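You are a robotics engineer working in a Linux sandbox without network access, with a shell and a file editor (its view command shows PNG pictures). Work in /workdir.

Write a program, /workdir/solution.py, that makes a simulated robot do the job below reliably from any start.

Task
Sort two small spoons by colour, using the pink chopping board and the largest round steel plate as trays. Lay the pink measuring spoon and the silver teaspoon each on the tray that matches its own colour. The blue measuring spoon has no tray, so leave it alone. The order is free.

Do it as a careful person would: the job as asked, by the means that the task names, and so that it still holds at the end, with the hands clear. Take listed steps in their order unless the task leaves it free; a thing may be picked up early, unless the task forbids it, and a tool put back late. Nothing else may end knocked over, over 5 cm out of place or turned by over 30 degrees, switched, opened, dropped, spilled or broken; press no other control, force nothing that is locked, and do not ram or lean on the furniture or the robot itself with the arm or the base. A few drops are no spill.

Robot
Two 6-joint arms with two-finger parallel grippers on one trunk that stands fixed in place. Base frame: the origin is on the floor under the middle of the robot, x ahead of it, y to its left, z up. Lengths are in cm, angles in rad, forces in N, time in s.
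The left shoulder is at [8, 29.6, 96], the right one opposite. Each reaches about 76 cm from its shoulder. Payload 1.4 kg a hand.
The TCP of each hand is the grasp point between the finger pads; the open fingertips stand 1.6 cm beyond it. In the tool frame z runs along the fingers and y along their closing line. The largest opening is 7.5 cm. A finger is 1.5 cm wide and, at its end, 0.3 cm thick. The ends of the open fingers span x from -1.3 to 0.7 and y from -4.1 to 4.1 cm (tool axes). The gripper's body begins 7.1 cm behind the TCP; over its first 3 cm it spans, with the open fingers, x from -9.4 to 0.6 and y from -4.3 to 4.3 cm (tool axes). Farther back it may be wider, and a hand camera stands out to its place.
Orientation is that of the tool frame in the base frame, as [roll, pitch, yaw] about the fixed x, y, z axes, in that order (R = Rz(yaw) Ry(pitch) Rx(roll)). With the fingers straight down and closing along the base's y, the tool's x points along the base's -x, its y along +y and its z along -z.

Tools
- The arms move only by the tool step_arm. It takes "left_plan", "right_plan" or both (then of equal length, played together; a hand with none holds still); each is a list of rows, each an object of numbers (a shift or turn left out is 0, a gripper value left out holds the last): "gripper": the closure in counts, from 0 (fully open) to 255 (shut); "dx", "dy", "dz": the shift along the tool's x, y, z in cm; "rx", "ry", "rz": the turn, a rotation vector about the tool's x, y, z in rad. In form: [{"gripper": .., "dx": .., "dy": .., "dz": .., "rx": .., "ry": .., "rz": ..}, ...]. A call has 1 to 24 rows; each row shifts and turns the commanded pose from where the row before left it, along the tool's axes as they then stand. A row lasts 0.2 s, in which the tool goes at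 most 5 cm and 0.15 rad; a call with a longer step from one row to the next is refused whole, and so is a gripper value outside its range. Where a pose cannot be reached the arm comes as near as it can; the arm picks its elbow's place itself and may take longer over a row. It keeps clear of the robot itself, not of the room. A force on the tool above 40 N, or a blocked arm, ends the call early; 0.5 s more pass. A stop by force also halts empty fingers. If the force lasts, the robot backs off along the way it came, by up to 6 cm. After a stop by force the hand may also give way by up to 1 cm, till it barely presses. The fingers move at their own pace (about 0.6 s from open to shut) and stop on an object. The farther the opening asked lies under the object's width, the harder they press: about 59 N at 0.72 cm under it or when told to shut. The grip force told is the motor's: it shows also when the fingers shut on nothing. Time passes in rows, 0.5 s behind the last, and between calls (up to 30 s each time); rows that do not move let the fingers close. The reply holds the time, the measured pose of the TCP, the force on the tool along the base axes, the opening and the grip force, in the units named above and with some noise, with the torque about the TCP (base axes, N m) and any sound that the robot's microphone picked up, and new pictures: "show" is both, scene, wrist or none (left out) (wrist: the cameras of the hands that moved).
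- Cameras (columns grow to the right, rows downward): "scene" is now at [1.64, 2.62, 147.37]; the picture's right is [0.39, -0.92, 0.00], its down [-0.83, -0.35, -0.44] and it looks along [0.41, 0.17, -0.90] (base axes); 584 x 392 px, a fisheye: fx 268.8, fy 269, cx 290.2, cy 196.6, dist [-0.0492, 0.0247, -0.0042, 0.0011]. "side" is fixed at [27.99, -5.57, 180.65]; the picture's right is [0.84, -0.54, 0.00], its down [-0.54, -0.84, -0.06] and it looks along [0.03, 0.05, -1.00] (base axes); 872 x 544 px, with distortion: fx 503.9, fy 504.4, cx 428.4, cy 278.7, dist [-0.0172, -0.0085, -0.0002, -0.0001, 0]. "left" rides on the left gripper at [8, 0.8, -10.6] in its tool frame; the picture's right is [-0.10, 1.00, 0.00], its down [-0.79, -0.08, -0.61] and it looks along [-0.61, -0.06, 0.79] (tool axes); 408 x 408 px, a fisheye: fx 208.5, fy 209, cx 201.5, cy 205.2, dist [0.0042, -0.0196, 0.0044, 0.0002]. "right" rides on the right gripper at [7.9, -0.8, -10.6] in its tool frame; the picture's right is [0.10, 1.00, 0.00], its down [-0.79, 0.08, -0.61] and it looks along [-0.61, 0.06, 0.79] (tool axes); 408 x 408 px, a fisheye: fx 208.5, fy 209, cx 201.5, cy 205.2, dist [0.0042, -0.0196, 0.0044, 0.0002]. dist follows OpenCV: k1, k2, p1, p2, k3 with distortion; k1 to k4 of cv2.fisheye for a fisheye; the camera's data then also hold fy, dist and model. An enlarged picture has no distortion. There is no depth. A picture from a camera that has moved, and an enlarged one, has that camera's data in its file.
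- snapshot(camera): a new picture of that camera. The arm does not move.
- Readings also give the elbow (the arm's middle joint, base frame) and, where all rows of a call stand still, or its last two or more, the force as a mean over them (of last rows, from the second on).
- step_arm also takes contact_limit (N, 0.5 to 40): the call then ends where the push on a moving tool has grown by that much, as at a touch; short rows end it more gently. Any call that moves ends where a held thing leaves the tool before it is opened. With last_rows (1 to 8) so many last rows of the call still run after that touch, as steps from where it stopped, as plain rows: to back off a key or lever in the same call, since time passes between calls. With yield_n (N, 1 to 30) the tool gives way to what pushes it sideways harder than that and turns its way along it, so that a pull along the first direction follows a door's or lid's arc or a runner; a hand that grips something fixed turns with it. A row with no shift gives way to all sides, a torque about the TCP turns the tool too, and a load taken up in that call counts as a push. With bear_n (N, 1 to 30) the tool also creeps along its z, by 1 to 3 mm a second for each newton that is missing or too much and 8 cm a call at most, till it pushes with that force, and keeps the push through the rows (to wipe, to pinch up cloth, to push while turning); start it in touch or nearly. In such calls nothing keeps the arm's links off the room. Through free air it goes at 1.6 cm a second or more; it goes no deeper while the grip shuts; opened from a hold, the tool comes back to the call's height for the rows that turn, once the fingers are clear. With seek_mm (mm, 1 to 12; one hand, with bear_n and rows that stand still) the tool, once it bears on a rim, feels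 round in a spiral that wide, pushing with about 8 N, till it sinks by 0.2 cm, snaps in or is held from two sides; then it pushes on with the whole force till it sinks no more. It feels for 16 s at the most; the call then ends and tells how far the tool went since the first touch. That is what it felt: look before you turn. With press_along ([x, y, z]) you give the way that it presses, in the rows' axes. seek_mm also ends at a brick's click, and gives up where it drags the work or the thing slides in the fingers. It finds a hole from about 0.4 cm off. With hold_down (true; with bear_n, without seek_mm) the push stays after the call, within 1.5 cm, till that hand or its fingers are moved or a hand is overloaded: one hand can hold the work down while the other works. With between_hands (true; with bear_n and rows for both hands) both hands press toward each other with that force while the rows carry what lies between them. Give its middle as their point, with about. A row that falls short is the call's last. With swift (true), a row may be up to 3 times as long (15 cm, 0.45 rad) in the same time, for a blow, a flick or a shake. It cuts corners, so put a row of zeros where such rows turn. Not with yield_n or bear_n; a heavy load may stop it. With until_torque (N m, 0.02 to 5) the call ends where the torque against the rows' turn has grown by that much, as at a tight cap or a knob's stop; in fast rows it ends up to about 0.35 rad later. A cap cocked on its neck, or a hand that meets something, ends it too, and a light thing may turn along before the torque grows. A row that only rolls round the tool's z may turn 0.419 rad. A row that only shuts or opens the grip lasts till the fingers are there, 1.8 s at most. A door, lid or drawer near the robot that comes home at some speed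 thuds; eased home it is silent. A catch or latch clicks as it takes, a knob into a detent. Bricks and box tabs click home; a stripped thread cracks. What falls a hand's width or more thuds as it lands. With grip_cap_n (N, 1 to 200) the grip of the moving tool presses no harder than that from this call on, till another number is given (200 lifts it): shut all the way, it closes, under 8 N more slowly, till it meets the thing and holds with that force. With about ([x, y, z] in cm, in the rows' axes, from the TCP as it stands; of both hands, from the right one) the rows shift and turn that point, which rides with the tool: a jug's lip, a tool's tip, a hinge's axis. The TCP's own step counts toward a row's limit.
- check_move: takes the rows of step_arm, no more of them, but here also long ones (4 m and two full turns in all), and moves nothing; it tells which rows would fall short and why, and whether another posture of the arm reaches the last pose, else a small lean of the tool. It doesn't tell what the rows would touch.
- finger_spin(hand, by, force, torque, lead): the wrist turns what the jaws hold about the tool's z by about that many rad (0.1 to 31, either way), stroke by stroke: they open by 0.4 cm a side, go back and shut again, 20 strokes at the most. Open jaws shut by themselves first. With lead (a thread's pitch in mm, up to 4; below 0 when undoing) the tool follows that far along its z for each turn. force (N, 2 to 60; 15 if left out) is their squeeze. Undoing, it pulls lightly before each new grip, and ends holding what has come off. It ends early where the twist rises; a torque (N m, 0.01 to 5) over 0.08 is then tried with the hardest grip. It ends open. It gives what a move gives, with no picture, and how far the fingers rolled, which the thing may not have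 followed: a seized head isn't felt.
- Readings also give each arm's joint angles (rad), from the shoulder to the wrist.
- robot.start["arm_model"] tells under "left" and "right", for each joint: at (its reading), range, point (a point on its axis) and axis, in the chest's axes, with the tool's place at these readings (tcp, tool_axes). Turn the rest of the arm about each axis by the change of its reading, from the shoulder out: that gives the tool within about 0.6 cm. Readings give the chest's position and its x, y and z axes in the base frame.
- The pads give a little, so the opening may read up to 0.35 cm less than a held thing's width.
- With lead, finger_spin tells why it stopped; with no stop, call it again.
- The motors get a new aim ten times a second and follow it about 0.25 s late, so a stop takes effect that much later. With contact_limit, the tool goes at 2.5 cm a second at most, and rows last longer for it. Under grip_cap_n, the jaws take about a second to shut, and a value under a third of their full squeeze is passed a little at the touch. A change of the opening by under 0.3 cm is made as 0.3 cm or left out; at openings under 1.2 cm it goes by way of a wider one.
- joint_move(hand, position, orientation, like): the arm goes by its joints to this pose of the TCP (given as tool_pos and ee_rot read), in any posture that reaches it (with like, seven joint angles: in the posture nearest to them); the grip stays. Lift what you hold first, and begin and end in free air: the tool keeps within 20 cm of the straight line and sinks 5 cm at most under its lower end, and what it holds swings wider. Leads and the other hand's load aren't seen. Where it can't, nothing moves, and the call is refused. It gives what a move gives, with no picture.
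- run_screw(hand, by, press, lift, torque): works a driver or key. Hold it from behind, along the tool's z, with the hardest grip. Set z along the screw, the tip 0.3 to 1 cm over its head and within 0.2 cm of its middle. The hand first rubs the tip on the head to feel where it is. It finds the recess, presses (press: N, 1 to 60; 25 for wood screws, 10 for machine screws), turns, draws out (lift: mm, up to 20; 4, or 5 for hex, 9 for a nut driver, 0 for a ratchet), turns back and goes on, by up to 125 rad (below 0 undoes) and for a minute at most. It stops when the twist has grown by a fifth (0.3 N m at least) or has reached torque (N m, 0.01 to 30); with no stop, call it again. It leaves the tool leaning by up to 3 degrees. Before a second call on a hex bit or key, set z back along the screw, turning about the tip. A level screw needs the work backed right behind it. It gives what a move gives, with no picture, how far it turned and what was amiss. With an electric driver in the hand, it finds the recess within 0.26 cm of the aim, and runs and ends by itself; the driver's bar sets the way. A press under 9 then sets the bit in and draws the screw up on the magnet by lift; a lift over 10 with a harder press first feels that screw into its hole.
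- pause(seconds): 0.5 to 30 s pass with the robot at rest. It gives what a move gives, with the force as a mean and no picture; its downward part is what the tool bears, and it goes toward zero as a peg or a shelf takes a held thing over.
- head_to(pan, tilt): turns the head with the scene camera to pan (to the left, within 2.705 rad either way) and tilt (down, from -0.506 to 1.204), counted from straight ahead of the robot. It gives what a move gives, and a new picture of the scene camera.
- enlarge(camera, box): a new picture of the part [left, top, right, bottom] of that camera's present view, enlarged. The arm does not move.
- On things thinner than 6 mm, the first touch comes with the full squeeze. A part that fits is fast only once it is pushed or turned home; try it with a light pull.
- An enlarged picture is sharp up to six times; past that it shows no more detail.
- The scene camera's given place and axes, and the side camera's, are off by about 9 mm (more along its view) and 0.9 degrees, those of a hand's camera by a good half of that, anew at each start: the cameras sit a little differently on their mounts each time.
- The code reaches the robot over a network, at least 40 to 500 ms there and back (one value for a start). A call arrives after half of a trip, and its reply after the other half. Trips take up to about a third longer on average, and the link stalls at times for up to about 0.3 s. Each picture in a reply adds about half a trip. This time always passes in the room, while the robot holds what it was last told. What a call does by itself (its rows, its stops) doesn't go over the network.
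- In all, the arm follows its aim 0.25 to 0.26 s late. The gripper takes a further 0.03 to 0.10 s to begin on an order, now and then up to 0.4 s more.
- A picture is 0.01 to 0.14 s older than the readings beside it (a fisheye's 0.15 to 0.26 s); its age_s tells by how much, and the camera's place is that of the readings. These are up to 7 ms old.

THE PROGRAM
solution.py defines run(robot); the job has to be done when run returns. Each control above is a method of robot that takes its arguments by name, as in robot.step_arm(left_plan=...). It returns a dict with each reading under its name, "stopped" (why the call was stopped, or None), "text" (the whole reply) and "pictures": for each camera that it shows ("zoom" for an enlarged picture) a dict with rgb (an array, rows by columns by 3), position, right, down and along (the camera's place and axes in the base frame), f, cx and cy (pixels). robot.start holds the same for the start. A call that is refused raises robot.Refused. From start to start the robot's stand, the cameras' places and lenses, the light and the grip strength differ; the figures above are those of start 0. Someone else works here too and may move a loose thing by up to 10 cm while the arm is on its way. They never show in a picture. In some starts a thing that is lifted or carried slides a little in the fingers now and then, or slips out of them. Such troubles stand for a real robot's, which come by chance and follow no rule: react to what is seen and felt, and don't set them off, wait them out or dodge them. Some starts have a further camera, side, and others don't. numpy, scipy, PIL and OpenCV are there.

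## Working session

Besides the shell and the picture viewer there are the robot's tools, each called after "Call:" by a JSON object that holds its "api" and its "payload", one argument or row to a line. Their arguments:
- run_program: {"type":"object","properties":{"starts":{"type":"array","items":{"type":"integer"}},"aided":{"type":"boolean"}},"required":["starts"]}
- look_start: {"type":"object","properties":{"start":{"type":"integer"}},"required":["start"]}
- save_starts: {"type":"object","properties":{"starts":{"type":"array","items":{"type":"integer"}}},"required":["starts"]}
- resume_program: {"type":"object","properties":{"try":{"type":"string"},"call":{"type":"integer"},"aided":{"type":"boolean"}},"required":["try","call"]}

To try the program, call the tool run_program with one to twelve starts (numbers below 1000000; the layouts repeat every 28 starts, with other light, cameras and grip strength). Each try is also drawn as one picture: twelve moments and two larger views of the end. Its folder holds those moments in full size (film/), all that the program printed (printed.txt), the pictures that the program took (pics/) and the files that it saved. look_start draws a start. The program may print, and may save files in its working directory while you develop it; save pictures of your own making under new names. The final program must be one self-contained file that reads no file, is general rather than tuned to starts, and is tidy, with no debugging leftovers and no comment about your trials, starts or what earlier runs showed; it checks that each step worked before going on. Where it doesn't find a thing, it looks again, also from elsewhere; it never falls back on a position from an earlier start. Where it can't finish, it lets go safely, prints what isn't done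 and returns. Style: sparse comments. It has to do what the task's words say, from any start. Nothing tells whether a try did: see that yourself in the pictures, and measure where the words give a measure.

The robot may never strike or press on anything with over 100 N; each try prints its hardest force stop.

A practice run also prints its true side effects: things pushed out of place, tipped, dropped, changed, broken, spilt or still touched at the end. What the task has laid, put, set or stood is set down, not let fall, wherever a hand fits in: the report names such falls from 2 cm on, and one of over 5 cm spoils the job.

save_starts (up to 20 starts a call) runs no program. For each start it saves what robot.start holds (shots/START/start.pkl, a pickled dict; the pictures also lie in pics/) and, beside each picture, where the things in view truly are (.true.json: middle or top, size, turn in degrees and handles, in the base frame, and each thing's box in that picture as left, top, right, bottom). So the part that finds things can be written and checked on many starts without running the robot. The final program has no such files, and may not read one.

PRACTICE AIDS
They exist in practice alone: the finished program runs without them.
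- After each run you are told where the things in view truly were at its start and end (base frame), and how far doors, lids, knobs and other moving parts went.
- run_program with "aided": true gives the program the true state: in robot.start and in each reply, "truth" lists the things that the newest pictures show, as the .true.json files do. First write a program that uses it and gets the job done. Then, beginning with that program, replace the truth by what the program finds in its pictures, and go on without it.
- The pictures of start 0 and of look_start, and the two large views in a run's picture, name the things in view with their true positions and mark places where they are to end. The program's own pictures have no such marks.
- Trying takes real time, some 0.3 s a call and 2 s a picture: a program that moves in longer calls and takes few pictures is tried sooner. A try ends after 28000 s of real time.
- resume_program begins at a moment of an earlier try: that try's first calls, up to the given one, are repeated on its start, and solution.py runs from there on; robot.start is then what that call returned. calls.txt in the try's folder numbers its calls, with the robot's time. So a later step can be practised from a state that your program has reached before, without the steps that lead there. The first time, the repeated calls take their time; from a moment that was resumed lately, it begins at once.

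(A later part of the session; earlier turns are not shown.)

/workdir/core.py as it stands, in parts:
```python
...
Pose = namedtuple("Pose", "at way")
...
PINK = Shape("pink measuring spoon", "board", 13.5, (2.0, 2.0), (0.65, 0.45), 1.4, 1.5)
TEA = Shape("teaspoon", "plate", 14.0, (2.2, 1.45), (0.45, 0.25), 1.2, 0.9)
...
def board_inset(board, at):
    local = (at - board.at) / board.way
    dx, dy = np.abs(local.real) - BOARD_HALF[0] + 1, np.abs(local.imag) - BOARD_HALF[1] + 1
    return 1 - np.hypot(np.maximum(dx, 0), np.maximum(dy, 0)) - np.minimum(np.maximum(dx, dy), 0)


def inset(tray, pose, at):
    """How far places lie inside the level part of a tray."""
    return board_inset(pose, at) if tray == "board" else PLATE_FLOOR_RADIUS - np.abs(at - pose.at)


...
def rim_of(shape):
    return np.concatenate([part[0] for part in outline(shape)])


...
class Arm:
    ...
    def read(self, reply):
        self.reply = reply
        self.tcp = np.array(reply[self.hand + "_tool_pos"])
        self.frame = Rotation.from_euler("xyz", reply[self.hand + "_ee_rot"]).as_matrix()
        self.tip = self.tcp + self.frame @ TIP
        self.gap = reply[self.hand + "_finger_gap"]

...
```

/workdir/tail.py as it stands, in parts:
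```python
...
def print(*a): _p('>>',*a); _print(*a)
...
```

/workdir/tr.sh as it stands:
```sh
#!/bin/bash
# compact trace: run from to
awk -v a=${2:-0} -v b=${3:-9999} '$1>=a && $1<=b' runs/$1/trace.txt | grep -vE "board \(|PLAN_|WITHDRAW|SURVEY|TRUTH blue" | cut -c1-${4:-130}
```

```bash
cd /workdir && cat > chk.py <<'E'
from core import *
import sys
def chk(n,pink,board,tea,plate,plate0):
    P=lambda t:Pose(complex(t[0],t[1]),np.exp(1j*np.radians(t[2])))
    p,b,t,l=map(P,(pink,board,tea,plate))
    b=Pose(b.at,b.way*1j) if BW else b
    print(n,'pink inside board edge by %.1f'%board_inset(b,p.at+p.way*rim_of(PINK)).min(),' tea inside plate floor by %.1f'%inset('plate',l,t.at+t.way*rim_of(TEA)).min(),' plate moved %.1f'%abs(l.at-complex(*plate0)))
BW=0
if __name__=='__main__':
    A,B,C=(55.9,19.8,-45),(59.4,16.3,-45),(62.9,19.8,-45);a,b,c=(31.8,.7),(35.4,-2.8),(38.9,.7)
    for r in [(101,(57,14.7,-43),B,(33.3,-4.2,-70),(35.4,-3.5,0),b),(202,(57.4,21.1,-26),A,(31.8,-.2,-62),(32.4,.7,0),a),(303,(54.7,11.2,-44),B,(35.2,-4.8,-62),(36,-2.9,0),b),(404,(56.1,12.2,-51),C,(37.9,-2.3,-64),(39.4,.1,0),c),(505,(57.7,17.5,-43),C,(36.9,.2,-62),(39.8,.6,0),c),(606,(57.2,13.4,-44),B,(34.7,-4.7,-61),(35,-3.3,0),b),(707,(58.4,16.5,-43),C,(35.6,-.7,-61),(38.6,.4,0),c),(808,(57.5,14.7,-43),B,(33.3,-3.6,-61),(34.7,-3.2,0),b),(909,(57,14.9,-24),B,(34.2,-4.7,-61),(34.7,-3.5,0),b),(1010,(59.2,15.8,-43),B,(34.9,-2.9,-50),(35.1,-3.4,0),b),(1111,(59,15.9,-25),B,(34.1,-5.8,-60),(35.7,-3.8,0),b),(1212,(57.9,14.1,-20),B,(35,-3.7,-61),(35.4,-2.9,0),b)]:chk(*r)
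E
python chk.py; ls runs/015_start1111 runs/015_start1111/film; sed -n 1,200p runs/015_start1111/calls.txt | cut -c1-170 | sed -n 40,110p
```

```text
101 pink inside board edge by 4.0  tea inside plate floor by 3.1  plate moved 0.7
202 pink inside board edge by 4.4  tea inside plate floor by 2.8  plate moved 0.6
303 pink inside board edge by 4.0  tea inside plate floor by 1.9  plate moved 0.6
404 pink inside board edge by 3.7  tea inside plate floor by 1.5  plate moved 0.8
505 pink inside board edge by 2.5  tea inside plate floor by 2.1  plate moved 0.9
606 pink inside board edge by 3.8  tea inside plate floor by 2.3  plate moved 0.6
707 pink inside board edge by 3.7  tea inside plate floor by 2.4  plate moved 0.4
808 pink inside board edge by 4.3  tea inside plate floor by 3.1  plate moved 0.8
909 pink inside board edge by 4.0  tea inside plate floor by 2.5  plate moved 1.0
1010 pink inside board edge by 4.1  tea inside plate floor by 3.2  plate moved 0.7
1111 pink inside board edge by 4.5  tea inside plate floor by 2.1  plate moved 1.0
1212 pink inside board edge by 4.2  tea inside plate floor by 2.9  plate moved 0.1
runs/015_start1111:
calls.txt
film
film.png
pics
printed.txt
solution.py

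runs/015_start1111/film:
00_0s.png
01_14s.png
02_32s.png
03_45s.png
04_61s.png
05_78s.png
06_95s.png
07_116s.png
08_138s.png
09_154s.png
10_182s.png
11_210s.png
40 57.8 s step_arm
41 59.0 s step_arm
42 59.9 s step_arm
43 61.0 s step_arm
44 62.0 s step_arm
45 63.0 s step_arm
46 64.0 s step_arm
47 65.0 s step_arm
48 66.0 s step_arm
49 67.0 s step_arm
50 68.0 s step_arm
51 69.0 s step_arm
52 70.0 s step_arm
53 71.0 s step_arm
54 71.9 s step_arm
55 72.9 s step_arm
56 74.1 s step_arm
57 75.1 s step_arm
58 76.6 s step_arm
59 78.0 s step_arm
60 79.2 s step_arm
61 80.2 s step_arm
62 81.4 s step_arm
63 82.8 s step_arm
64 86.2 s step_arm
65 87.3 s head_to
66 87.8 s enlarge
67 95.0 s step_arm
68 99.0 s step_arm
69 100.0 s step_arm
70 101.3 s step_arm
71 102.3 s step_arm
72 103.6 s step_arm
73 104.5 s step_arm
74 105.5 s step_arm
75 106.5 s step_arm
76 107.5 s step_arm
77 108.5 s step_arm
78 109.5 s step_arm
79 110.5 s step_arm
80 111.7 s step_arm
81 112.7 s step_arm
82 116.0 s step_arm
83 117.6 s step_arm
84 118.8 s step_arm
85 119.8 s step_arm
86 120.8 s step_arm
87 121.8 s step_arm
88 122.8 s step_arm
89 123.8 s step_arm
90 124.8 s step_arm
91 125.9 s step_arm
92 127.3 s step_arm
93 128.7 s step_arm
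94 129.9 s step_arm
95 130.9 s step_arm
96 132.1 s step_arm
97 133.5 s step_arm
98 136.7 s step_arm
99 137.8 s head_to
100 138.3 s enlarge
101 145.4 s step_arm
102 149.3 s step_arm
103 150.3 s step_arm
104 151.6 s step_arm
105 152.6 s step_arm
106 153.9 s step_arm
107 154.9 s step_arm
108 155.9 s step_arm
109 156.9 s step_arm
110 157.8 s step_arm
```

View /workdir/runs/015_start404/film.png

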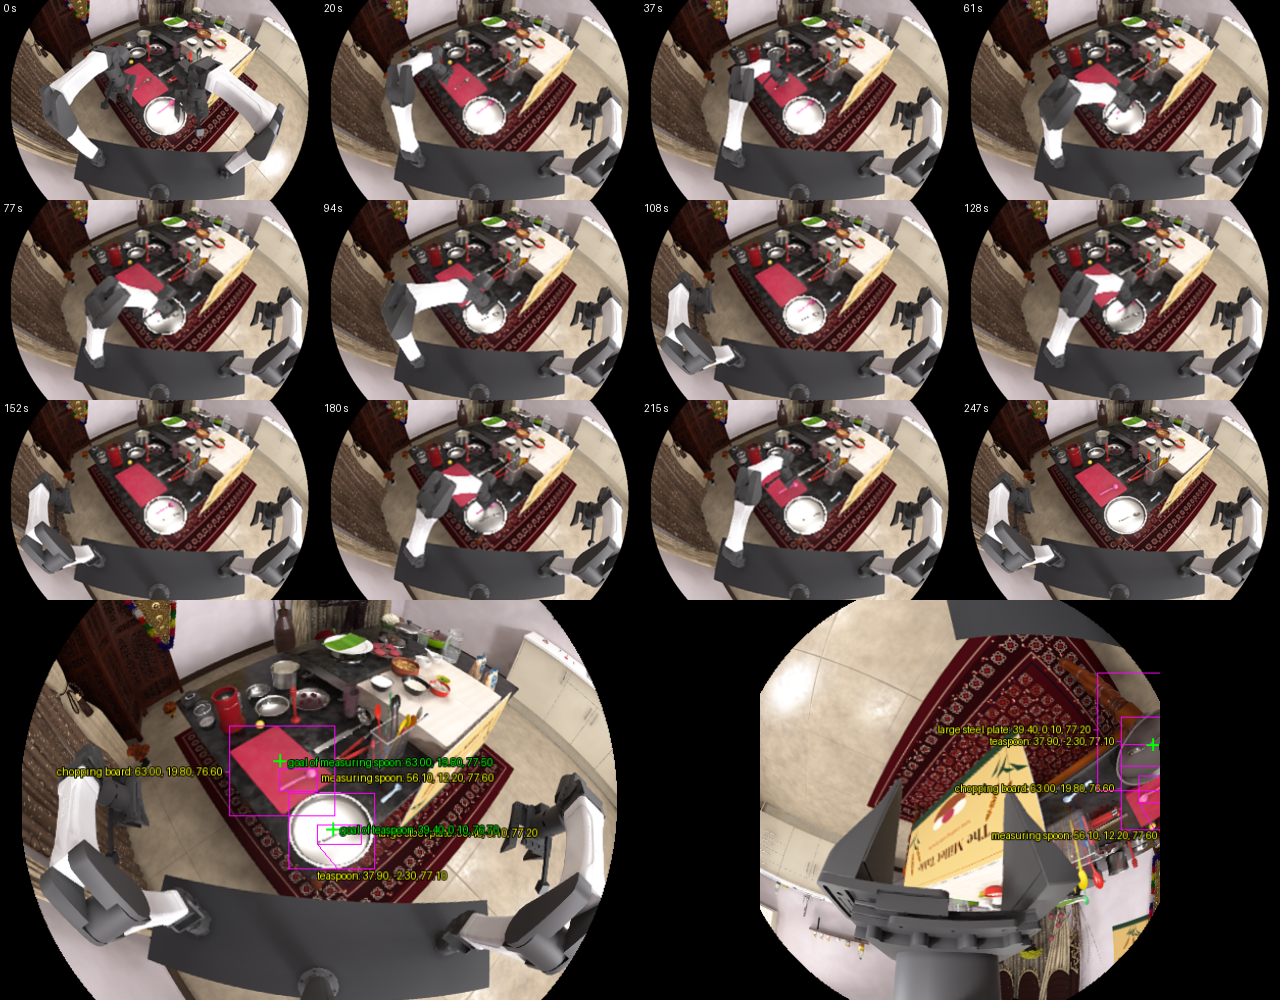

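```bash
cd /workdir && cat core.py tail.py > solution.py
```

```text
(no output)
```

Call:
{"api": "run_program", "payload": {
  "starts": [1111,404],
  "aided": true
}}

```text
start 1111: the program ran to its end; ended at 191 s after 144 calls; force stops 0; side effects: none; picture: runs/016_start1111/film.png
truly, at the start (base frame, cm): measuring spoon middle [40.6, -2.9, 77.2], turned -45.0 degrees; chopping board middle [59.4, 16.3, 76.6], turned -45.0 degrees; teaspoon middle [57.3, 14.1, 77.9], turned -45.0 degrees; large steel plate middle [35.4, -2.8, 77.2], turned -45.0 degrees; measuring spoon middle [50.7, -22.5, 76.6], turned -45.0 degrees; small spoon middle [61.3, -19.3, 82.3], turned -134.0 degrees; long spoon middle [63.2, -21.9, 88.0], turned -151.0 degrees; small spoon middle [64.1, -16.1, 81.4], turned 45.0 degrees; long spoon middle [66.5, -17.4, 88.0], turned 73.0 degrees; long spoon middle [65.0, -22.3, 86.1], turned -116.0 degrees; long spoon middle [65.4, -24.0, 88.0], turned -163.0 degrees; cutlery caddy middle [66.6, -21.4, 83.4], turned -45.0 degrees; drink stirrer middle [69.5, -19.8, 89.8], turned 56.0 degrees; long spoon middle [67.4, -25.3, 87.0], turned -118.0 degrees; drink stirrer middle [69.2, -27.1, 88.4], turned -136.0 degrees; long spoon middle [70.2, -21.9, 87.4], turned 16.0 degrees
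truly, at the end (base frame, cm): measuring spoon middle [58.7, 15.3, 78.1], turned -27.0 degrees; chopping board middle [59.4, 16.3, 76.6], turned -45.0 degrees; teaspoon middle [33.9, -5.3, 77.1], turned -63.0 degrees; large steel plate middle [35.3, -3.1, 77.2], turned -45.0 degrees; measuring spoon middle [50.7, -22.5, 76.6], turned -45.0 degrees
truly, parts that move: mixer safety pin slides from 0 (shut) to 4 (open) mm: -0 at the start, -0 to -0 on the way, -0 at the end; mixer drive coupling turns from 0 (shut) to 360 (open) degrees: 0 at the start, 0 to 0 on the way, 0 at the end
Done: both spoons lie on their trays.

start 404: the program ran to its end; ended at 196 s after 126 calls; force stops 0; side effects: none; picture: runs/016_start404/film.png
truly, at the start (base frame, cm): measuring spoon middle [44.2, 0.7, 77.2], turned -45.0 degrees; chopping board middle [62.9, 19.8, 76.6], turned -45.0 degrees; teaspoon middle [60.8, 17.7, 77.9], turned -45.0 degrees; large steel plate middle [38.9, 0.7, 77.2], turned -45.0 degrees; measuring spoon middle [54.3, -18.9, 76.6], turned -45.0 degrees; long spoon middle [66.7, -18.4, 88.0], turned -151.0 degrees; small spoon middle [64.9, -15.7, 82.3], turned -134.0 degrees
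truly, at the end (base frame, cm): measuring spoon middle [55.9, 12.3, 78.1], turned -28.0 degrees; chopping board middle [62.9, 19.8, 76.6], turned -45.0 degrees; teaspoon middle [38.7, -0.8, 77.1], turned -63.0 degrees; large steel plate middle [39.3, 0.1, 77.2], turned -47.0 degrees
truly, parts that move: mixer rotor turns from 0 (shut) to 360 (open) degrees: 0 at the start, 0 to 0 on the way, 0 at the end
Done: both spoons lie on their trays.
```

```bash
cd /workdir && cat > solution.py <<'E'
def run(robot):
    print(robot.start.get("stopped")); print(robot.start["text"][:1200])
E
ls runs/015_start1111/pics | tr '\n' ' '; ./tr.sh 016_start1111 95 150 160 | tail -60
```

```text
000_left.json 000_left.png 000_right.json 000_right.png 000_scene.json 000_scene.png 000_side.json 000_side.png 005_scene.json 005_scene.png 006_zoom.json 006_zoom.png 010_left.json 010_left.png 011_left.json 011_left.png 014_left.json 014_left.png 016_left.json 016_left.png 029_left.json 029_left.png 049_left.json 049_left.png 051_left.json 051_left.png 069_left.json 069_left.png 079_scene.json 079_scene.png 080_zoom.json 080_zoom.png 084_left.json 084_left.png 087_left.json 087_left.png 098_left.json 098_left.png 119_scene.json 119_scene.png 120_zoom.json 120_zoom.png 124_left.json 124_left.png 126_left.json 126_left.png 139_left.json 139_left.png 155_left.json 155_left.png 166_left.json 166_left.png 172_scene.json 172_scene.png 173_zoom.json 173_zoom.png   97.1    #69 l 3 [23.9  43.78 97.78] F [-0.8, -1.7, -2.5] gap 3.38 0.1  
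 101.1    #70 l 17 [39.1  -1.05 84.28] F [-4.7, 6.3, -0.4] gap 3.38 0.1  
 102.1    #71 l 2 [39.1  -1.05 84.29] F [-3.0, 4.3, -0.1] gap 3.38 0.1  
 102.1 plate (34.6 -5.4 0) err(1.4 -1.7 46) 0.1s
 102.1 track pink hand (39.7 -4.5 -47) 3.84 err(0.5 -1.3 -2) 0.1s
 102.1   plan (39.1-3.9j) -47.0 [18.] (3.4,) 0.0s
 103.4    #72 l 2 [39.17 -3.62 79.82] F [-4.1, 7.1, 1.1] gap 3.38 0.1  
 104.4    #73 l 2 [39.16 -3.63 79.82] F [-2.3, 3.9, 0.8] gap 3.38 0.0  
 104.4 plate (34.4 -4.5 0) err(0.7 -1.2 46) 0.1s
 104.4 track pink hand (39.7 -4.4 -47) 4.24 err(0.4 -1.3 -2) 0.1s
 105.7    #74 l 2 [39.24 -3.77 79.59] F [-1.3, 2.3, 1.5] gap 3.38 0.0  
 106.7    #75 l 2 [39.29 -3.87 79.14] F [-2.4, 2.4, 1.2] gap 3.38 0.0  
 107.7    #76 l 2 [39.44 -4.02 78.94] F [0.1, 0.6, 1.8] gap 3.38 0.1  
 108.6    #77 l 2 [39.52 -4.09 78.7 ] F [0.0, -0.3, 1.8] gap 3.38 0.0  
 109.6    #78 l 2 [39.44 -3.98 78.2 ] F [-2.6, 2.1, 1.8] gap 3.38 0.1  
 110.6    #79 l 2 [39.53 -4.04 77.83] F [1.2, 0.1, 2.5] gap 3.38 0.1  
 111.6    #80 l 2 [39.47 -4.06 77.32] F [0.5, -0.2, 1.5] gap 3.38 0.1  
 112.6    #81 l 2 [39.52 -4.11 77.03] F [-1.3, 0.4, 1.6] gap 3.38 0.0  
 113.6    #82 l 2 [39.53 -4.12 76.82] F [0.9, -0.9, 2.7] gap 3.38 0.1  
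 114.6    #83 l 2 [39.54 -4.11 76.79] F [-0.4, 1.2, 3.4] gap 3.38 0.0  
 115.6    #84 l 2 [39.67 -4.27 76.79] F [-2.0, 2.3, 5.4] gap 3.38 0.1  
 116.6    #85 l 2 [39.67 -4.27 76.86] F [0.2, -0.3, 2.4] gap 3.38 0.0  
 117.5    #86 l 2 [39.67 -4.26 76.84] F [0.1, 0.3, 3.7] gap 3.38 0.0  
 117.5 track pink hand (39.8 -4.3 -47) 3.79 err(0.3 -1.2 -2) 0.1s
 120.7    #87 l 7 [39.59 -4.36 76.81] F [-2.1, 1.3, 1.8] gap 0.93 26.3  
 120.7 PLACE
 120.7   plan (58.4+15.6j) -47.0 [] () 0.0s
 120.7 CARRY
 122.3    #88 l 5 [39.11 -3.62 79.1 ] F [-2.0, 0.3, -4.0] gap 0.9 25.5  
 123.3    #89 l 2 [39.04 -3.67 80.94] F [-0.2, 1.4, -4.2] gap 0.9 26.3  
 123.3 CROSSING
 123.3   cross [(np.complex128(41.6-1.4j), 20), (np.complex128(48.5+5.6j), 20)]
 125.2    #90 l 4 [39.85 -2.96 81.23] F [-1.4, 0.8, -1.9] gap 0.9 38.4  
 126.6    #91 l 4 [40.8  -2.37 82.04] F [-4.1, 4.6, -1.2] gap 0.9 38.5  
 128.0    #92 l 4 [41.66 -1.68 81.57] F [-0.6, -0.1, -0.6] gap 0.88 38.2  
 129.2    #93 l 3 [43.91  0.91 81.17] F [-4.5, 4.4, 0.5] gap 0.88 38.2  
 130.3    #94 l 3 [46.22  3.29 81.18] F [-4.6, 3.4, 0.8] gap 0.88 38.3  
 131.5    #95 l 3 [48.65  5.6  81.19] F [-5.6, 3.1, 0.1] gap 0.88 38.0  
 132.7    #96 l 3 [51.01  8.03 81.17] F [-9.4, 4.8, -0.5] gap 0.88 38.2  
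 133.9    #97 l 3 [53.7  10.45 81.27] F [-9.3, 3.2, -0.3] gap 0.88 38.5  
 135.1    #98 l 3 [56.23 12.93 81.08] F [3.3, -2.5, 0.5] gap 0.88 37.9  
 136.3    #99 l 3 [58.68 15.45 80.98] F [-13.4, 3.0, -0.3] gap 0.88 37.5  
 137.3       TRUTH pink [58.5, 15.6, 81.2] -43.0 26 [79.6, 82.9]
 137.3       TRUTH tea [33.9, -5.3, 77.1] -63.0 13 [76.1, 78.2]
 137.3       TRUTH plate [35.3, -3.1, 77.2] -45.0 0 [76.0, 78.4]
 137.3    #100 l 2 [58.7  15.49 81.01] F [-7.6, 1.8, -0.6] gap 0.88 37.4  
 137.3 board~ (61.1 16.5 134) err(1.1 1.3 179) 0.1s
 138.5    #101 l 2 [58.72 15.5  80.85] F [-3.3, -1.1, 1.3] gap 0.88 37.6  
 139.7    #102 l 2 [58.8  15.48 80.52] F [-10.4, 1.5, 0.2] gap 0.88 38.0  
 141.2    #103 l 2 [58.93 15.44 80.13] F [0.5, 0.3, 0.2] gap 0.3 29.1  
 142.2    #104 l 2 [58.95 15.47 79.88] F [-0.7, -0.1, 1.1] gap 0.3 29.6  
 143.1    #105 l 2 [58.76 15.49 79.21] F [-6.4, 0.7, -0.2] gap 0.3 29.7  
 144.1    #106 l 2 [58.9  15.47 79.07] F [0.4, -1.2, 2.7] gap 0.3 29.8  
 145.1    #107 l 2 [58.91 15.49 78.97] F [0.7, -0.8, 2.2] gap 0.3 30.0  
 146.1    #108 l 2 [58.94 15.48 78.85] F [-1.0, 0.2, 4.2] gap 0.3 29.3  
 147.1    #109 l 2 [58.95 15.46 78.86] F [8.7, -3.4, 6.5] gap 0.3 29.8  
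 148.1    #110 l 2 [58.95 15.49 78.81] F [5.9, -1.9, 6.3] gap 0.3 29.5  
 149.1    #111 l 2 [58.98 15.51 78.77] F [-1.4, 0.2, 8.8] gap 0.3 29.4  
```

Call:
{"api": "resume_program", "payload": {
  "try": "015_start1111",
  "call": 84
}}

```text
start 1111: the program ran to its end; ended at 119 s after 0 calls; force stops 0; side effects: pink measure is still touched; picture: runs/017_start1111/film.png
truly, at the start (base frame, cm): measuring spoon middle [40.6, -2.9, 77.2], turned -45.0 degrees; chopping board middle [59.4, 16.3, 76.6], turned -45.0 degrees; teaspoon middle [57.3, 14.1, 77.9], turned -45.0 degrees; large steel plate middle [35.4, -2.8, 77.2], turned -45.0 degrees; measuring spoon middle [50.7, -22.5, 76.6], turned -45.0 degrees; small spoon middle [61.3, -19.3, 82.3], turned -134.0 degrees; long spoon middle [63.2, -21.9, 88.0], turned -151.0 degrees; small spoon middle [64.1, -16.1, 81.4], turned 45.0 degrees; long spoon middle [66.5, -17.4, 88.0], turned 73.0 degrees; long spoon middle [65.0, -22.3, 86.1], turned -116.0 degrees; long spoon middle [65.4, -24.0, 88.0], turned -163.0 degrees; cutlery caddy middle [66.6, -21.4, 83.4], turned -45.0 degrees; drink stirrer middle [69.5, -19.8, 89.8], turned 56.0 degrees; long spoon middle [67.4, -25.3, 87.0], turned -118.0 degrees; drink stirrer middle [69.2, -27.1, 88.4], turned -136.0 degrees; long spoon middle [70.2, -21.9, 87.4], turned 16.0 degrees
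truly, at the end (base frame, cm): measuring spoon middle [39.9, -3.3, 77.9], turned -36.0 degrees; chopping board middle [59.4, 16.3, 76.6], turned -45.0 degrees; teaspoon middle [33.6, -5.5, 77.1], turned -61.0 degrees; large steel plate middle [35.5, -3.5, 77.2], turned -44.0 degrees; measuring spoon middle [50.7, -22.5, 76.6], turned -45.0 degrees; small spoon middle [61.3, -19.3, 82.3], turned -134.0 degrees; small spoon middle [64.1, -16.1, 81.4], turned 45.0 degrees; long spoon middle [63.2, -21.9, 88.0], turned -151.0 degrees; tongs middle [71.7, -11.9, 77.5], turned -45.0 degrees; cutlery caddy middle [66.6, -21.4, 83.4], turned -45.0 degrees; long spoon middle [66.5, -17.4, 88.0], turned 73.0 degrees; long spoon middle [65.0, -22.3, 86.1], turned -116.0 degrees; long spoon middle [65.4, -24.0, 88.0], turned -163.0 degrees; drink stirrer middle [69.5, -19.8, 89.8], turned 56.0 degrees; long spoon middle [67.4, -25.3, 87.0], turned -118.0 degrees; long spoon middle [70.2, -21.9, 87.4], turned 16.0 degrees
truly, parts that move: mixer safety pin slides from 0 (shut) to 4 (open) mm: -0 at the start, -0 to -0 on the way, -0 at the end; mixer drive coupling turns from 0 (shut) to 360 (open) degrees: 0 at the start, 0 to 0 on the way, 0 at the end
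None
time_s: 118.8
left_tool_pos: [39.56, -4.44, 78.67]
left_ee_rot: [3.11, 0.344, 2.325]
left_force: [0.7, -0.3, 0.0]
left_mean force: [-0.07, -0.38, 0.12]
left_moment: [0.02, -0.01, 0.0]
left_finger_gap: 0.35
left_grasp_force: 29.4
left_joint angles: [0.81, 0.829, 0.0, 1.436, 0.532, 1.599, -0.007]
left_elbow: [20.79, 14.52, 113.81]
right_tool_pos: [24.08, -44.07, 99.74]
right_ee_rot: [-3.134, 0.243, 2.836]
right_force: [0.0, 0.0, -0.6]
right_mean force: [-0.26, 0.16, -0.04]
right_moment: [-0.02, 0.0, -0.02]
right_finger_gap: 7.5
right_grasp_force: 0.0
right_joint angles: [-0.651, -0.216, 0.0, 1.934, 1.194, 1.496, -0.337]
right_elbow: [3.1, -27.8, 121.79]
left joints allow a turn about the tool's z of: [2.094, -2.094]
chest position: [-0.0, 0.01, 96.0]
chest axes: [[1.0, 0.0, 0.0], [0.0, 1.0, 0.0], [0.0, 0.0, 1.0]]
head pan, tilt: [0.098, 1.0]
```

Call:
{"api": "resume_program", "payload": {
  "try": "015_start1111",
  "call": 83
}}

```text
start 1111: the program ran to its end; ended at 118 s after 0 calls; force stops 0; side effects: pink measure is still touched; picture: runs/018_start1111/film.png
truly, at the start (base frame, cm): measuring spoon middle [40.6, -2.9, 77.2], turned -45.0 degrees; chopping board middle [59.4, 16.3, 76.6], turned -45.0 degrees; teaspoon middle [57.3, 14.1, 77.9], turned -45.0 degrees; large steel plate middle [35.4, -2.8, 77.2], turned -45.0 degrees; measuring spoon middle [50.7, -22.5, 76.6], turned -45.0 degrees; small spoon middle [61.3, -19.3, 82.3], turned -134.0 degrees; long spoon middle [63.2, -21.9, 88.0], turned -151.0 degrees; small spoon middle [64.1, -16.1, 81.4], turned 45.0 degrees; long spoon middle [66.5, -17.4, 88.0], turned 73.0 degrees; long spoon middle [65.0, -22.3, 86.1], turned -116.0 degrees; long spoon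 middle [65.4, -24.0, 88.0], turned -163.0 degrees; cutlery caddy middle [66.6, -21.4, 83.4], turned -45.0 degrees; drink stirrer middle [69.5, -19.8, 89.8], turned 56.0 degrees; long spoon middle [67.4, -25.3, 87.0], turned -118.0 degrees; drink stirrer middle [69.2, -27.1, 88.4], turned -136.0 degrees; long spoon middle [70.2, -21.9, 87.4], turned 16.0 degrees
truly, at the end (base frame, cm): measuring spoon middle [39.9, -3.3, 77.9], turned -36.0 degrees; chopping board middle [59.4, 16.3, 76.6], turned -45.0 degrees; teaspoon middle [33.6, -5.5, 77.1], turned -61.0 degrees; large steel plate middle [35.5, -3.5, 77.2], turned -44.0 degrees; measuring spoon middle [50.7, -22.5, 76.6], turned -45.0 degrees; small spoon middle [61.3, -19.3, 82.3], turned -134.0 degrees; small spoon middle [64.1, -16.1, 81.4], turned 45.0 degrees; long spoon middle [63.2, -21.9, 88.0], turned -151.0 degrees; tongs middle [71.7, -11.9, 77.5], turned -45.0 degrees; cutlery caddy middle [66.6, -21.4, 83.4], turned -45.0 degrees; long spoon middle [66.5, -17.4, 88.0], turned 73.0 degrees; long spoon middle [65.0, -22.3, 86.1], turned -116.0 degrees; long spoon middle [65.4, -24.0, 88.0], turned -163.0 degrees; drink stirrer middle [69.5, -19.8, 89.8], turned 56.0 degrees; long spoon middle [67.4, -25.3, 87.0], turned -118.0 degrees; long spoon middle [70.2, -21.9, 87.4], turned 16.0 degrees
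truly, parts that move: mixer safety pin slides from 0 (shut) to 4 (open) mm: -0 at the start, -0 to -0 on the way, -0 at the end; mixer drive coupling turns from 0 (shut) to 360 (open) degrees: 0 at the start, 0 to 0 on the way, 0 at the end
stopped in row 3 (left hand): the held thing left the tool; the commanded pose is now the measured one
time_s: 117.6
left_tool_pos: [39.57, -4.43, 78.66]
left_ee_rot: [3.11, 0.344, 2.325]
left_force: [-1.4, 1.8, 0.0]
left_moment: [-0.03, -0.01, 0.05]
left_finger_gap: 0.35
left_grasp_force: 29.2
left_joint angles: [0.808, 0.829, 0.0, 1.436, 0.532, 1.599, -0.007]
left_elbow: [20.8, 14.49, 113.81]
right_tool_pos: [24.09, -44.06, 99.76]
right_ee_rot: [-3.134, 0.243, 2.836]
right_force: [-0.4, -0.4, -0.2]
right_moment: [0.0, -0.01, -0.02]
right_finger_gap: 7.5
right_grasp_force: 0.1
right_joint angles: [-0.651, -0.216, 0.0, 1.934, 1.194, 1.496, -0.337]
right_elbow: [3.1, -27.8, 121.79]
left joints allow a turn about the tool's z of: [2.094, -2.094]
chest position: [-0.0, 0.01, 96.0]
chest axes: [[1.0, 0.0, 0.0], [0.0, 1.0, 0.0], [0.0, 0.0, 1.0]]
head pan, tilt: [0.098, 1.0]
stopped in row 3 (left hand): the held thing left the tool; the commanded pose is now the measured one
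```

```bash
cd /workdir && cp core.py solution.py && sed -n 655,850p core.py; python - <<'E'
import ast,re
s=open('/workdir/core.py').read();t=ast.parse(s)
names=[n.name for n in ast.walk(t) if isinstance(n,(ast.FunctionDef,ast.ClassDef))]+[x.id for n in t.body if isinstance(n,ast.Assign) for tg in n.targets for x in ast.walk(tg) if isinstance(x,ast.Name)]
print('unused:',[n for n in names if len(re.findall(r'\b'+n+r'\b',s))<2])
E
```

```text
        return bool(pose)

    def see_trays(self, picture, near):
        for tray in self.trays:
            if inset(tray, self.trays[tray], near) > -7:
                self.see_tray(picture, tray)

    def track(self, picture, shape, reach):
        expected = self.spoons[shape]
        ways = expected.way * np.exp(1j * np.radians(np.arange(-16, 17, 4)))
        spoon, score = find_spoon(picture, shape, self.hue, expected.at, reach, ways, self.floor,
                                  lambda at: -0.08 * np.maximum(np.abs(at - expected.at) - 2.5, 0))
        if score > TRACKED:
            self.spoons[shape] = spoon
        return score > TRACKED

    def search(self, shape):
        """Looks for a spoon with the hand camera: where it last was, then over both trays."""
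        board, plate = self.trays["board"], self.trays["plate"]
        places = [self.spoons[shape].at] if shape in self.spoons else []
        self.arm.open_to(7.0)
        for at in places + [plate.at, (plate.at + board.at) / 2, board.at - 8j * board.way, board.at + 8j * board.way]:
            for swing in (0, -0.7):
                way = self.arm.outward(at) * np.exp(1j * swing)
                self.travel(at - 3 * way, self.counter + 9, way, LEANS[0])
                picture = self.hand_picture()
                self.see_trays(picture, at)
                spoon, score = find_spoon(picture, shape, self.hue, at, 9, ALL_WAYS, self.floor,
                                          lambda at: self.prior(shape, at))
                if score > FOUND:
                    self.spoons[shape] = spoon
                    return True
        return False

    # Moving

    def frame(self, way, lean):
        return turn(-self.tilt) @ hand_frame(way, lean)

    def choose(self, options):
        """The cheapest (cost, at, way, lean, ...) in reach; a stretched arm moves unsteadily and costs extra."""
        best, least = None, np.inf
        for cost, at, way, lean, *rest in sorted(options, key=lambda option: option[0])[:1500]:
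            if cost >= least:
                break
            bend = min(self.arm.bend(point(at, self.counter + z), self.frame(way, lean)) for z in (4.5, -1))
            cost += 15 * max(EASY_BEND - bend, 0)
            if bend and cost < least:
                best, least = (at, way, lean, *rest), cost
        return best

    def travel(self, at, z, way, lean):
        """Takes the empty hand to a place above the things, leaning farther or stopping short where it must."""
        if abs(at - flat(self.arm.tip)) > 1.5:
            self.arm.rise(self.counter + CARRY_HEIGHT)
        for short in np.arange(0, 12, 1.5):
            tip = point(at - short * self.arm.outward(at), z)
            for more in np.radians([0, 3, 6, 9]):
                if self.arm.bend(tip, self.frame(way, lean + more)):
                    if not self.arm.move(tip, self.frame(way, lean + more)):
                        raise Trouble("the arm was stopped on its way")
                    return
        raise Trouble("a place is out of reach")

    def others(self, shape):
        """The outline of the other spoon."""
        return np.concatenate([[np.inf]] + [spoon.at + spoon.way * rim_of(other)
                                            for other, spoon in self.spoons.items() if other is not shape])

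    def grasp_cost(self, shape, at, way, opening):
        """Rates what the fingers sweep as they shut; on the plate's wall they would push the plate along."""
        sweep = at + way * (np.array([[-0.6], [0.5], [1.6]]) + 1j * np.linspace(-1, 1, 9) * (opening / 2 + 0.4)).ravel()
        radius = np.abs(sweep - self.trays["plate"].at)
        if np.any((radius > PLATE_FLOOR_RADIUS + 0.9) & (radius < PLATE_RADIUS + 0.3)):
            return np.inf
        room = np.maximum(PLATE_FLOOR_RADIUS - radius, radius - PLATE_RADIUS - 0.3).min()
        on_edge = np.mean(np.abs(board_inset(self.trays["board"], sweep)) < 0.5)
        on_other = np.mean(np.abs(sweep[:, None] - self.others(shape)).min(1) < 0.6)
        return 4 * max(1.2 - room, 0) + 40 * max(-room, 0) + 4 * on_edge + 25 * on_other + 1.5 * (opening < WIDE)

    def plan_grasp(self, shape):
        """A place on the handle, and the hand's direction, lean and opening."""
        spoon, options = self.spoons[shape], []
        for along, way, opening in product(np.arange(-6, 2.1, 0.5), (spoon.way, -spoon.way), (WIDE, NARROW)):
            at = spoon.at + along * spoon.way - 0.4 * way
            swing = np.angle(self.arm.outward(at) / way)
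            if abs(swing) > 1.9:
                continue
            for askew in (0, -0.25, 0.25, -0.5, 0.5):
                hand = way * np.exp(1j * askew)
                cost = (self.grasp_cost(shape, at, hand, opening) + abs(along + 0.5) + 10 * abs(askew) + abs(swing)
                        + abs(hand - heading(self.arm.frame)) / 2)
                options += [(cost + 12 * (lean - LEANS[0]), at, hand, lean, opening) for lean in LEANS]
        grasp = self.choose(options)
        if not grasp:
            raise Trouble(f"the fingers cannot get at the {shape.name}")
        return grasp

    def approach(self, shape):
        """Comes down over the handle in stages, planning anew wherever the spoon is not as last seen."""
        low, views = False, [(3, 7.5), (-1, 5.5), (6, 5.5)]
        for _ in range(10):
            expected = self.spoons[shape]
            at, way, lean, opening = self.plan_grasp(shape)
            cost = self.grasp_cost(shape, at, way, opening)
            back, height = (0, 3) if low else views[0]
            self.arm.open_to(opening)
            self.travel(at - back * way, self.floor(at) + height, way, lean)
            picture = self.hand_picture()
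            self.see_trays(picture, at)
            if not self.track(picture, shape, 9):
                low, views = False, views[1:]
                if not views:
                    break
                continue
            spoon, grip = self.spoons[shape], (at - expected.at) / expected.way
            if (low and abs(spoon.at - expected.at) < 2 and abs(spoon.way - expected.way) < 0.15
                    and self.grasp_cost(shape, spoon.at + grip * spoon.way, way, opening) < cost + 6):
                return at, way, lean, grip
            low = abs(spoon.at - expected.at) < 4
        raise Trouble(f"the {shape.name} is not where it was seen")

    def pick(self, shape):
        """Closes in on the handle by sight, feels for the surface and grips."""
        def miss():
            return (flat(arm.tip) - self.spoons[shape].at - grip * self.spoons[shape].way) / way

        def look():
            if not self.track(self.hand_picture(), shape, 3):
                raise Trouble(f"the {shape.name} is not seen between the fingers")

        arm = self.arm
        at, way, lean, grip = self.approach(shape)
        for _ in range(4):
            error = miss()
            if abs(error.real) < 1.2 and abs(error.imag) < 0.4:
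                break
            if not arm.shift(point(-way * (0.7 * error.real * (abs(error.real) > 1.2) + 1j * error.imag), 0), 0.6):
                raise Trouble("the arm was stopped on its way")
            look()
        if not arm.touch_down(self.floor(at)):
            raise Trouble("no surface was felt under the fingers")
        if abs(arm.tip[2] - self.floor(at)) < 1.5 and self.is_level(at):
            self.counter += arm.tip[2] - self.floor(at)
        look()
        if abs(miss().real) > 2.5 or abs(miss().imag) > 1:
            raise Trouble(f"the fingers missed the {shape.name}")
        arm.shut()
        if not EMPTY_GAP < arm.gap < shape.widest_grip:
            self.let_go()
            raise Trouble(f"the fingers did not shut on the handle of the {shape.name}")
        spoon = self.spoons[shape]
        held = Pose(((spoon.at - flat(arm.tip)) / way).real, np.sign((spoon.way / way).real))
        self.hold = Hold(shape, held, flat(arm.tip), way, lean)

    def plan_spot(self):
        """A place for the fingertips and the hand's direction that lay the held spoon on a free part of its tray."""
        shape, held, _, way, lean = self.hold
        tray = self.trays[shape.tray]
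        steps = np.arange(-12, 12.1, 1.0)
        middles = tray.at + (steps + 1j * steps[:, None]).ravel()
        options = []
        for swing in np.radians([0, -15, 15, -30, 30, -50, 50, -75, 75]):
            new_way = way * np.exp(1j * swing)
            rim = middles[:, None] + new_way * held.way * rim_of(shape)[::3]
            margin = inset(shape.tray, tray, rim).min(1)
            room = np.abs(rim[..., None] - self.others(shape)[::3]).min((1, 2))
            cost = (0.3 * np.abs(middles - tray.at) + 3 * np.maximum(3 - margin, 0) + 2 * abs(swing)
                    + np.maximum(6 - room, 0) + 20 * (room < 1.5))
            options += [(cost[i], middles[i] - new_way * held.at, new_way, lean) for i in np.flatnonzero(margin > 0.5)]
        spot = self.choose(options)
        if not spot:
            raise Trouble(f"no free place on the {shape.tray} is in reach")
        return spot[:2]

    def held_pose(self):
        way = heading(self.arm.frame)
        return Pose(flat(self.arm.tip) + way * self.hold.pose.at, way * self.hold.pose.way)

    def let_go(self):
        if self.hold:
            self.spoons[self.hold.shape], self.hold = self.held_pose(), None
        self.arm.open_to(self.arm.gap + 1.0)
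        self.arm.open_to(max(self.arm.gap, NARROW))
        self.arm.rise(self.counter + CARRY_HEIGHT)

    def check_hold(self, moved=True):
        if not moved:
            self.arm.play([{}] * 3)
        if self.arm.gap < EMPTY_GAP:
            name = self.hold.shape.name
            self.let_go()
            raise Trouble(f"the {name} slipped out of the fingers")
        if not moved:
            raise Trouble("a move with a spoon in hand did not end as planned")

unused: ['run']
```

```bash
cd /workdir && cmp solution.py runs/015_start101/solution.py && echo same
```

```text
same
```

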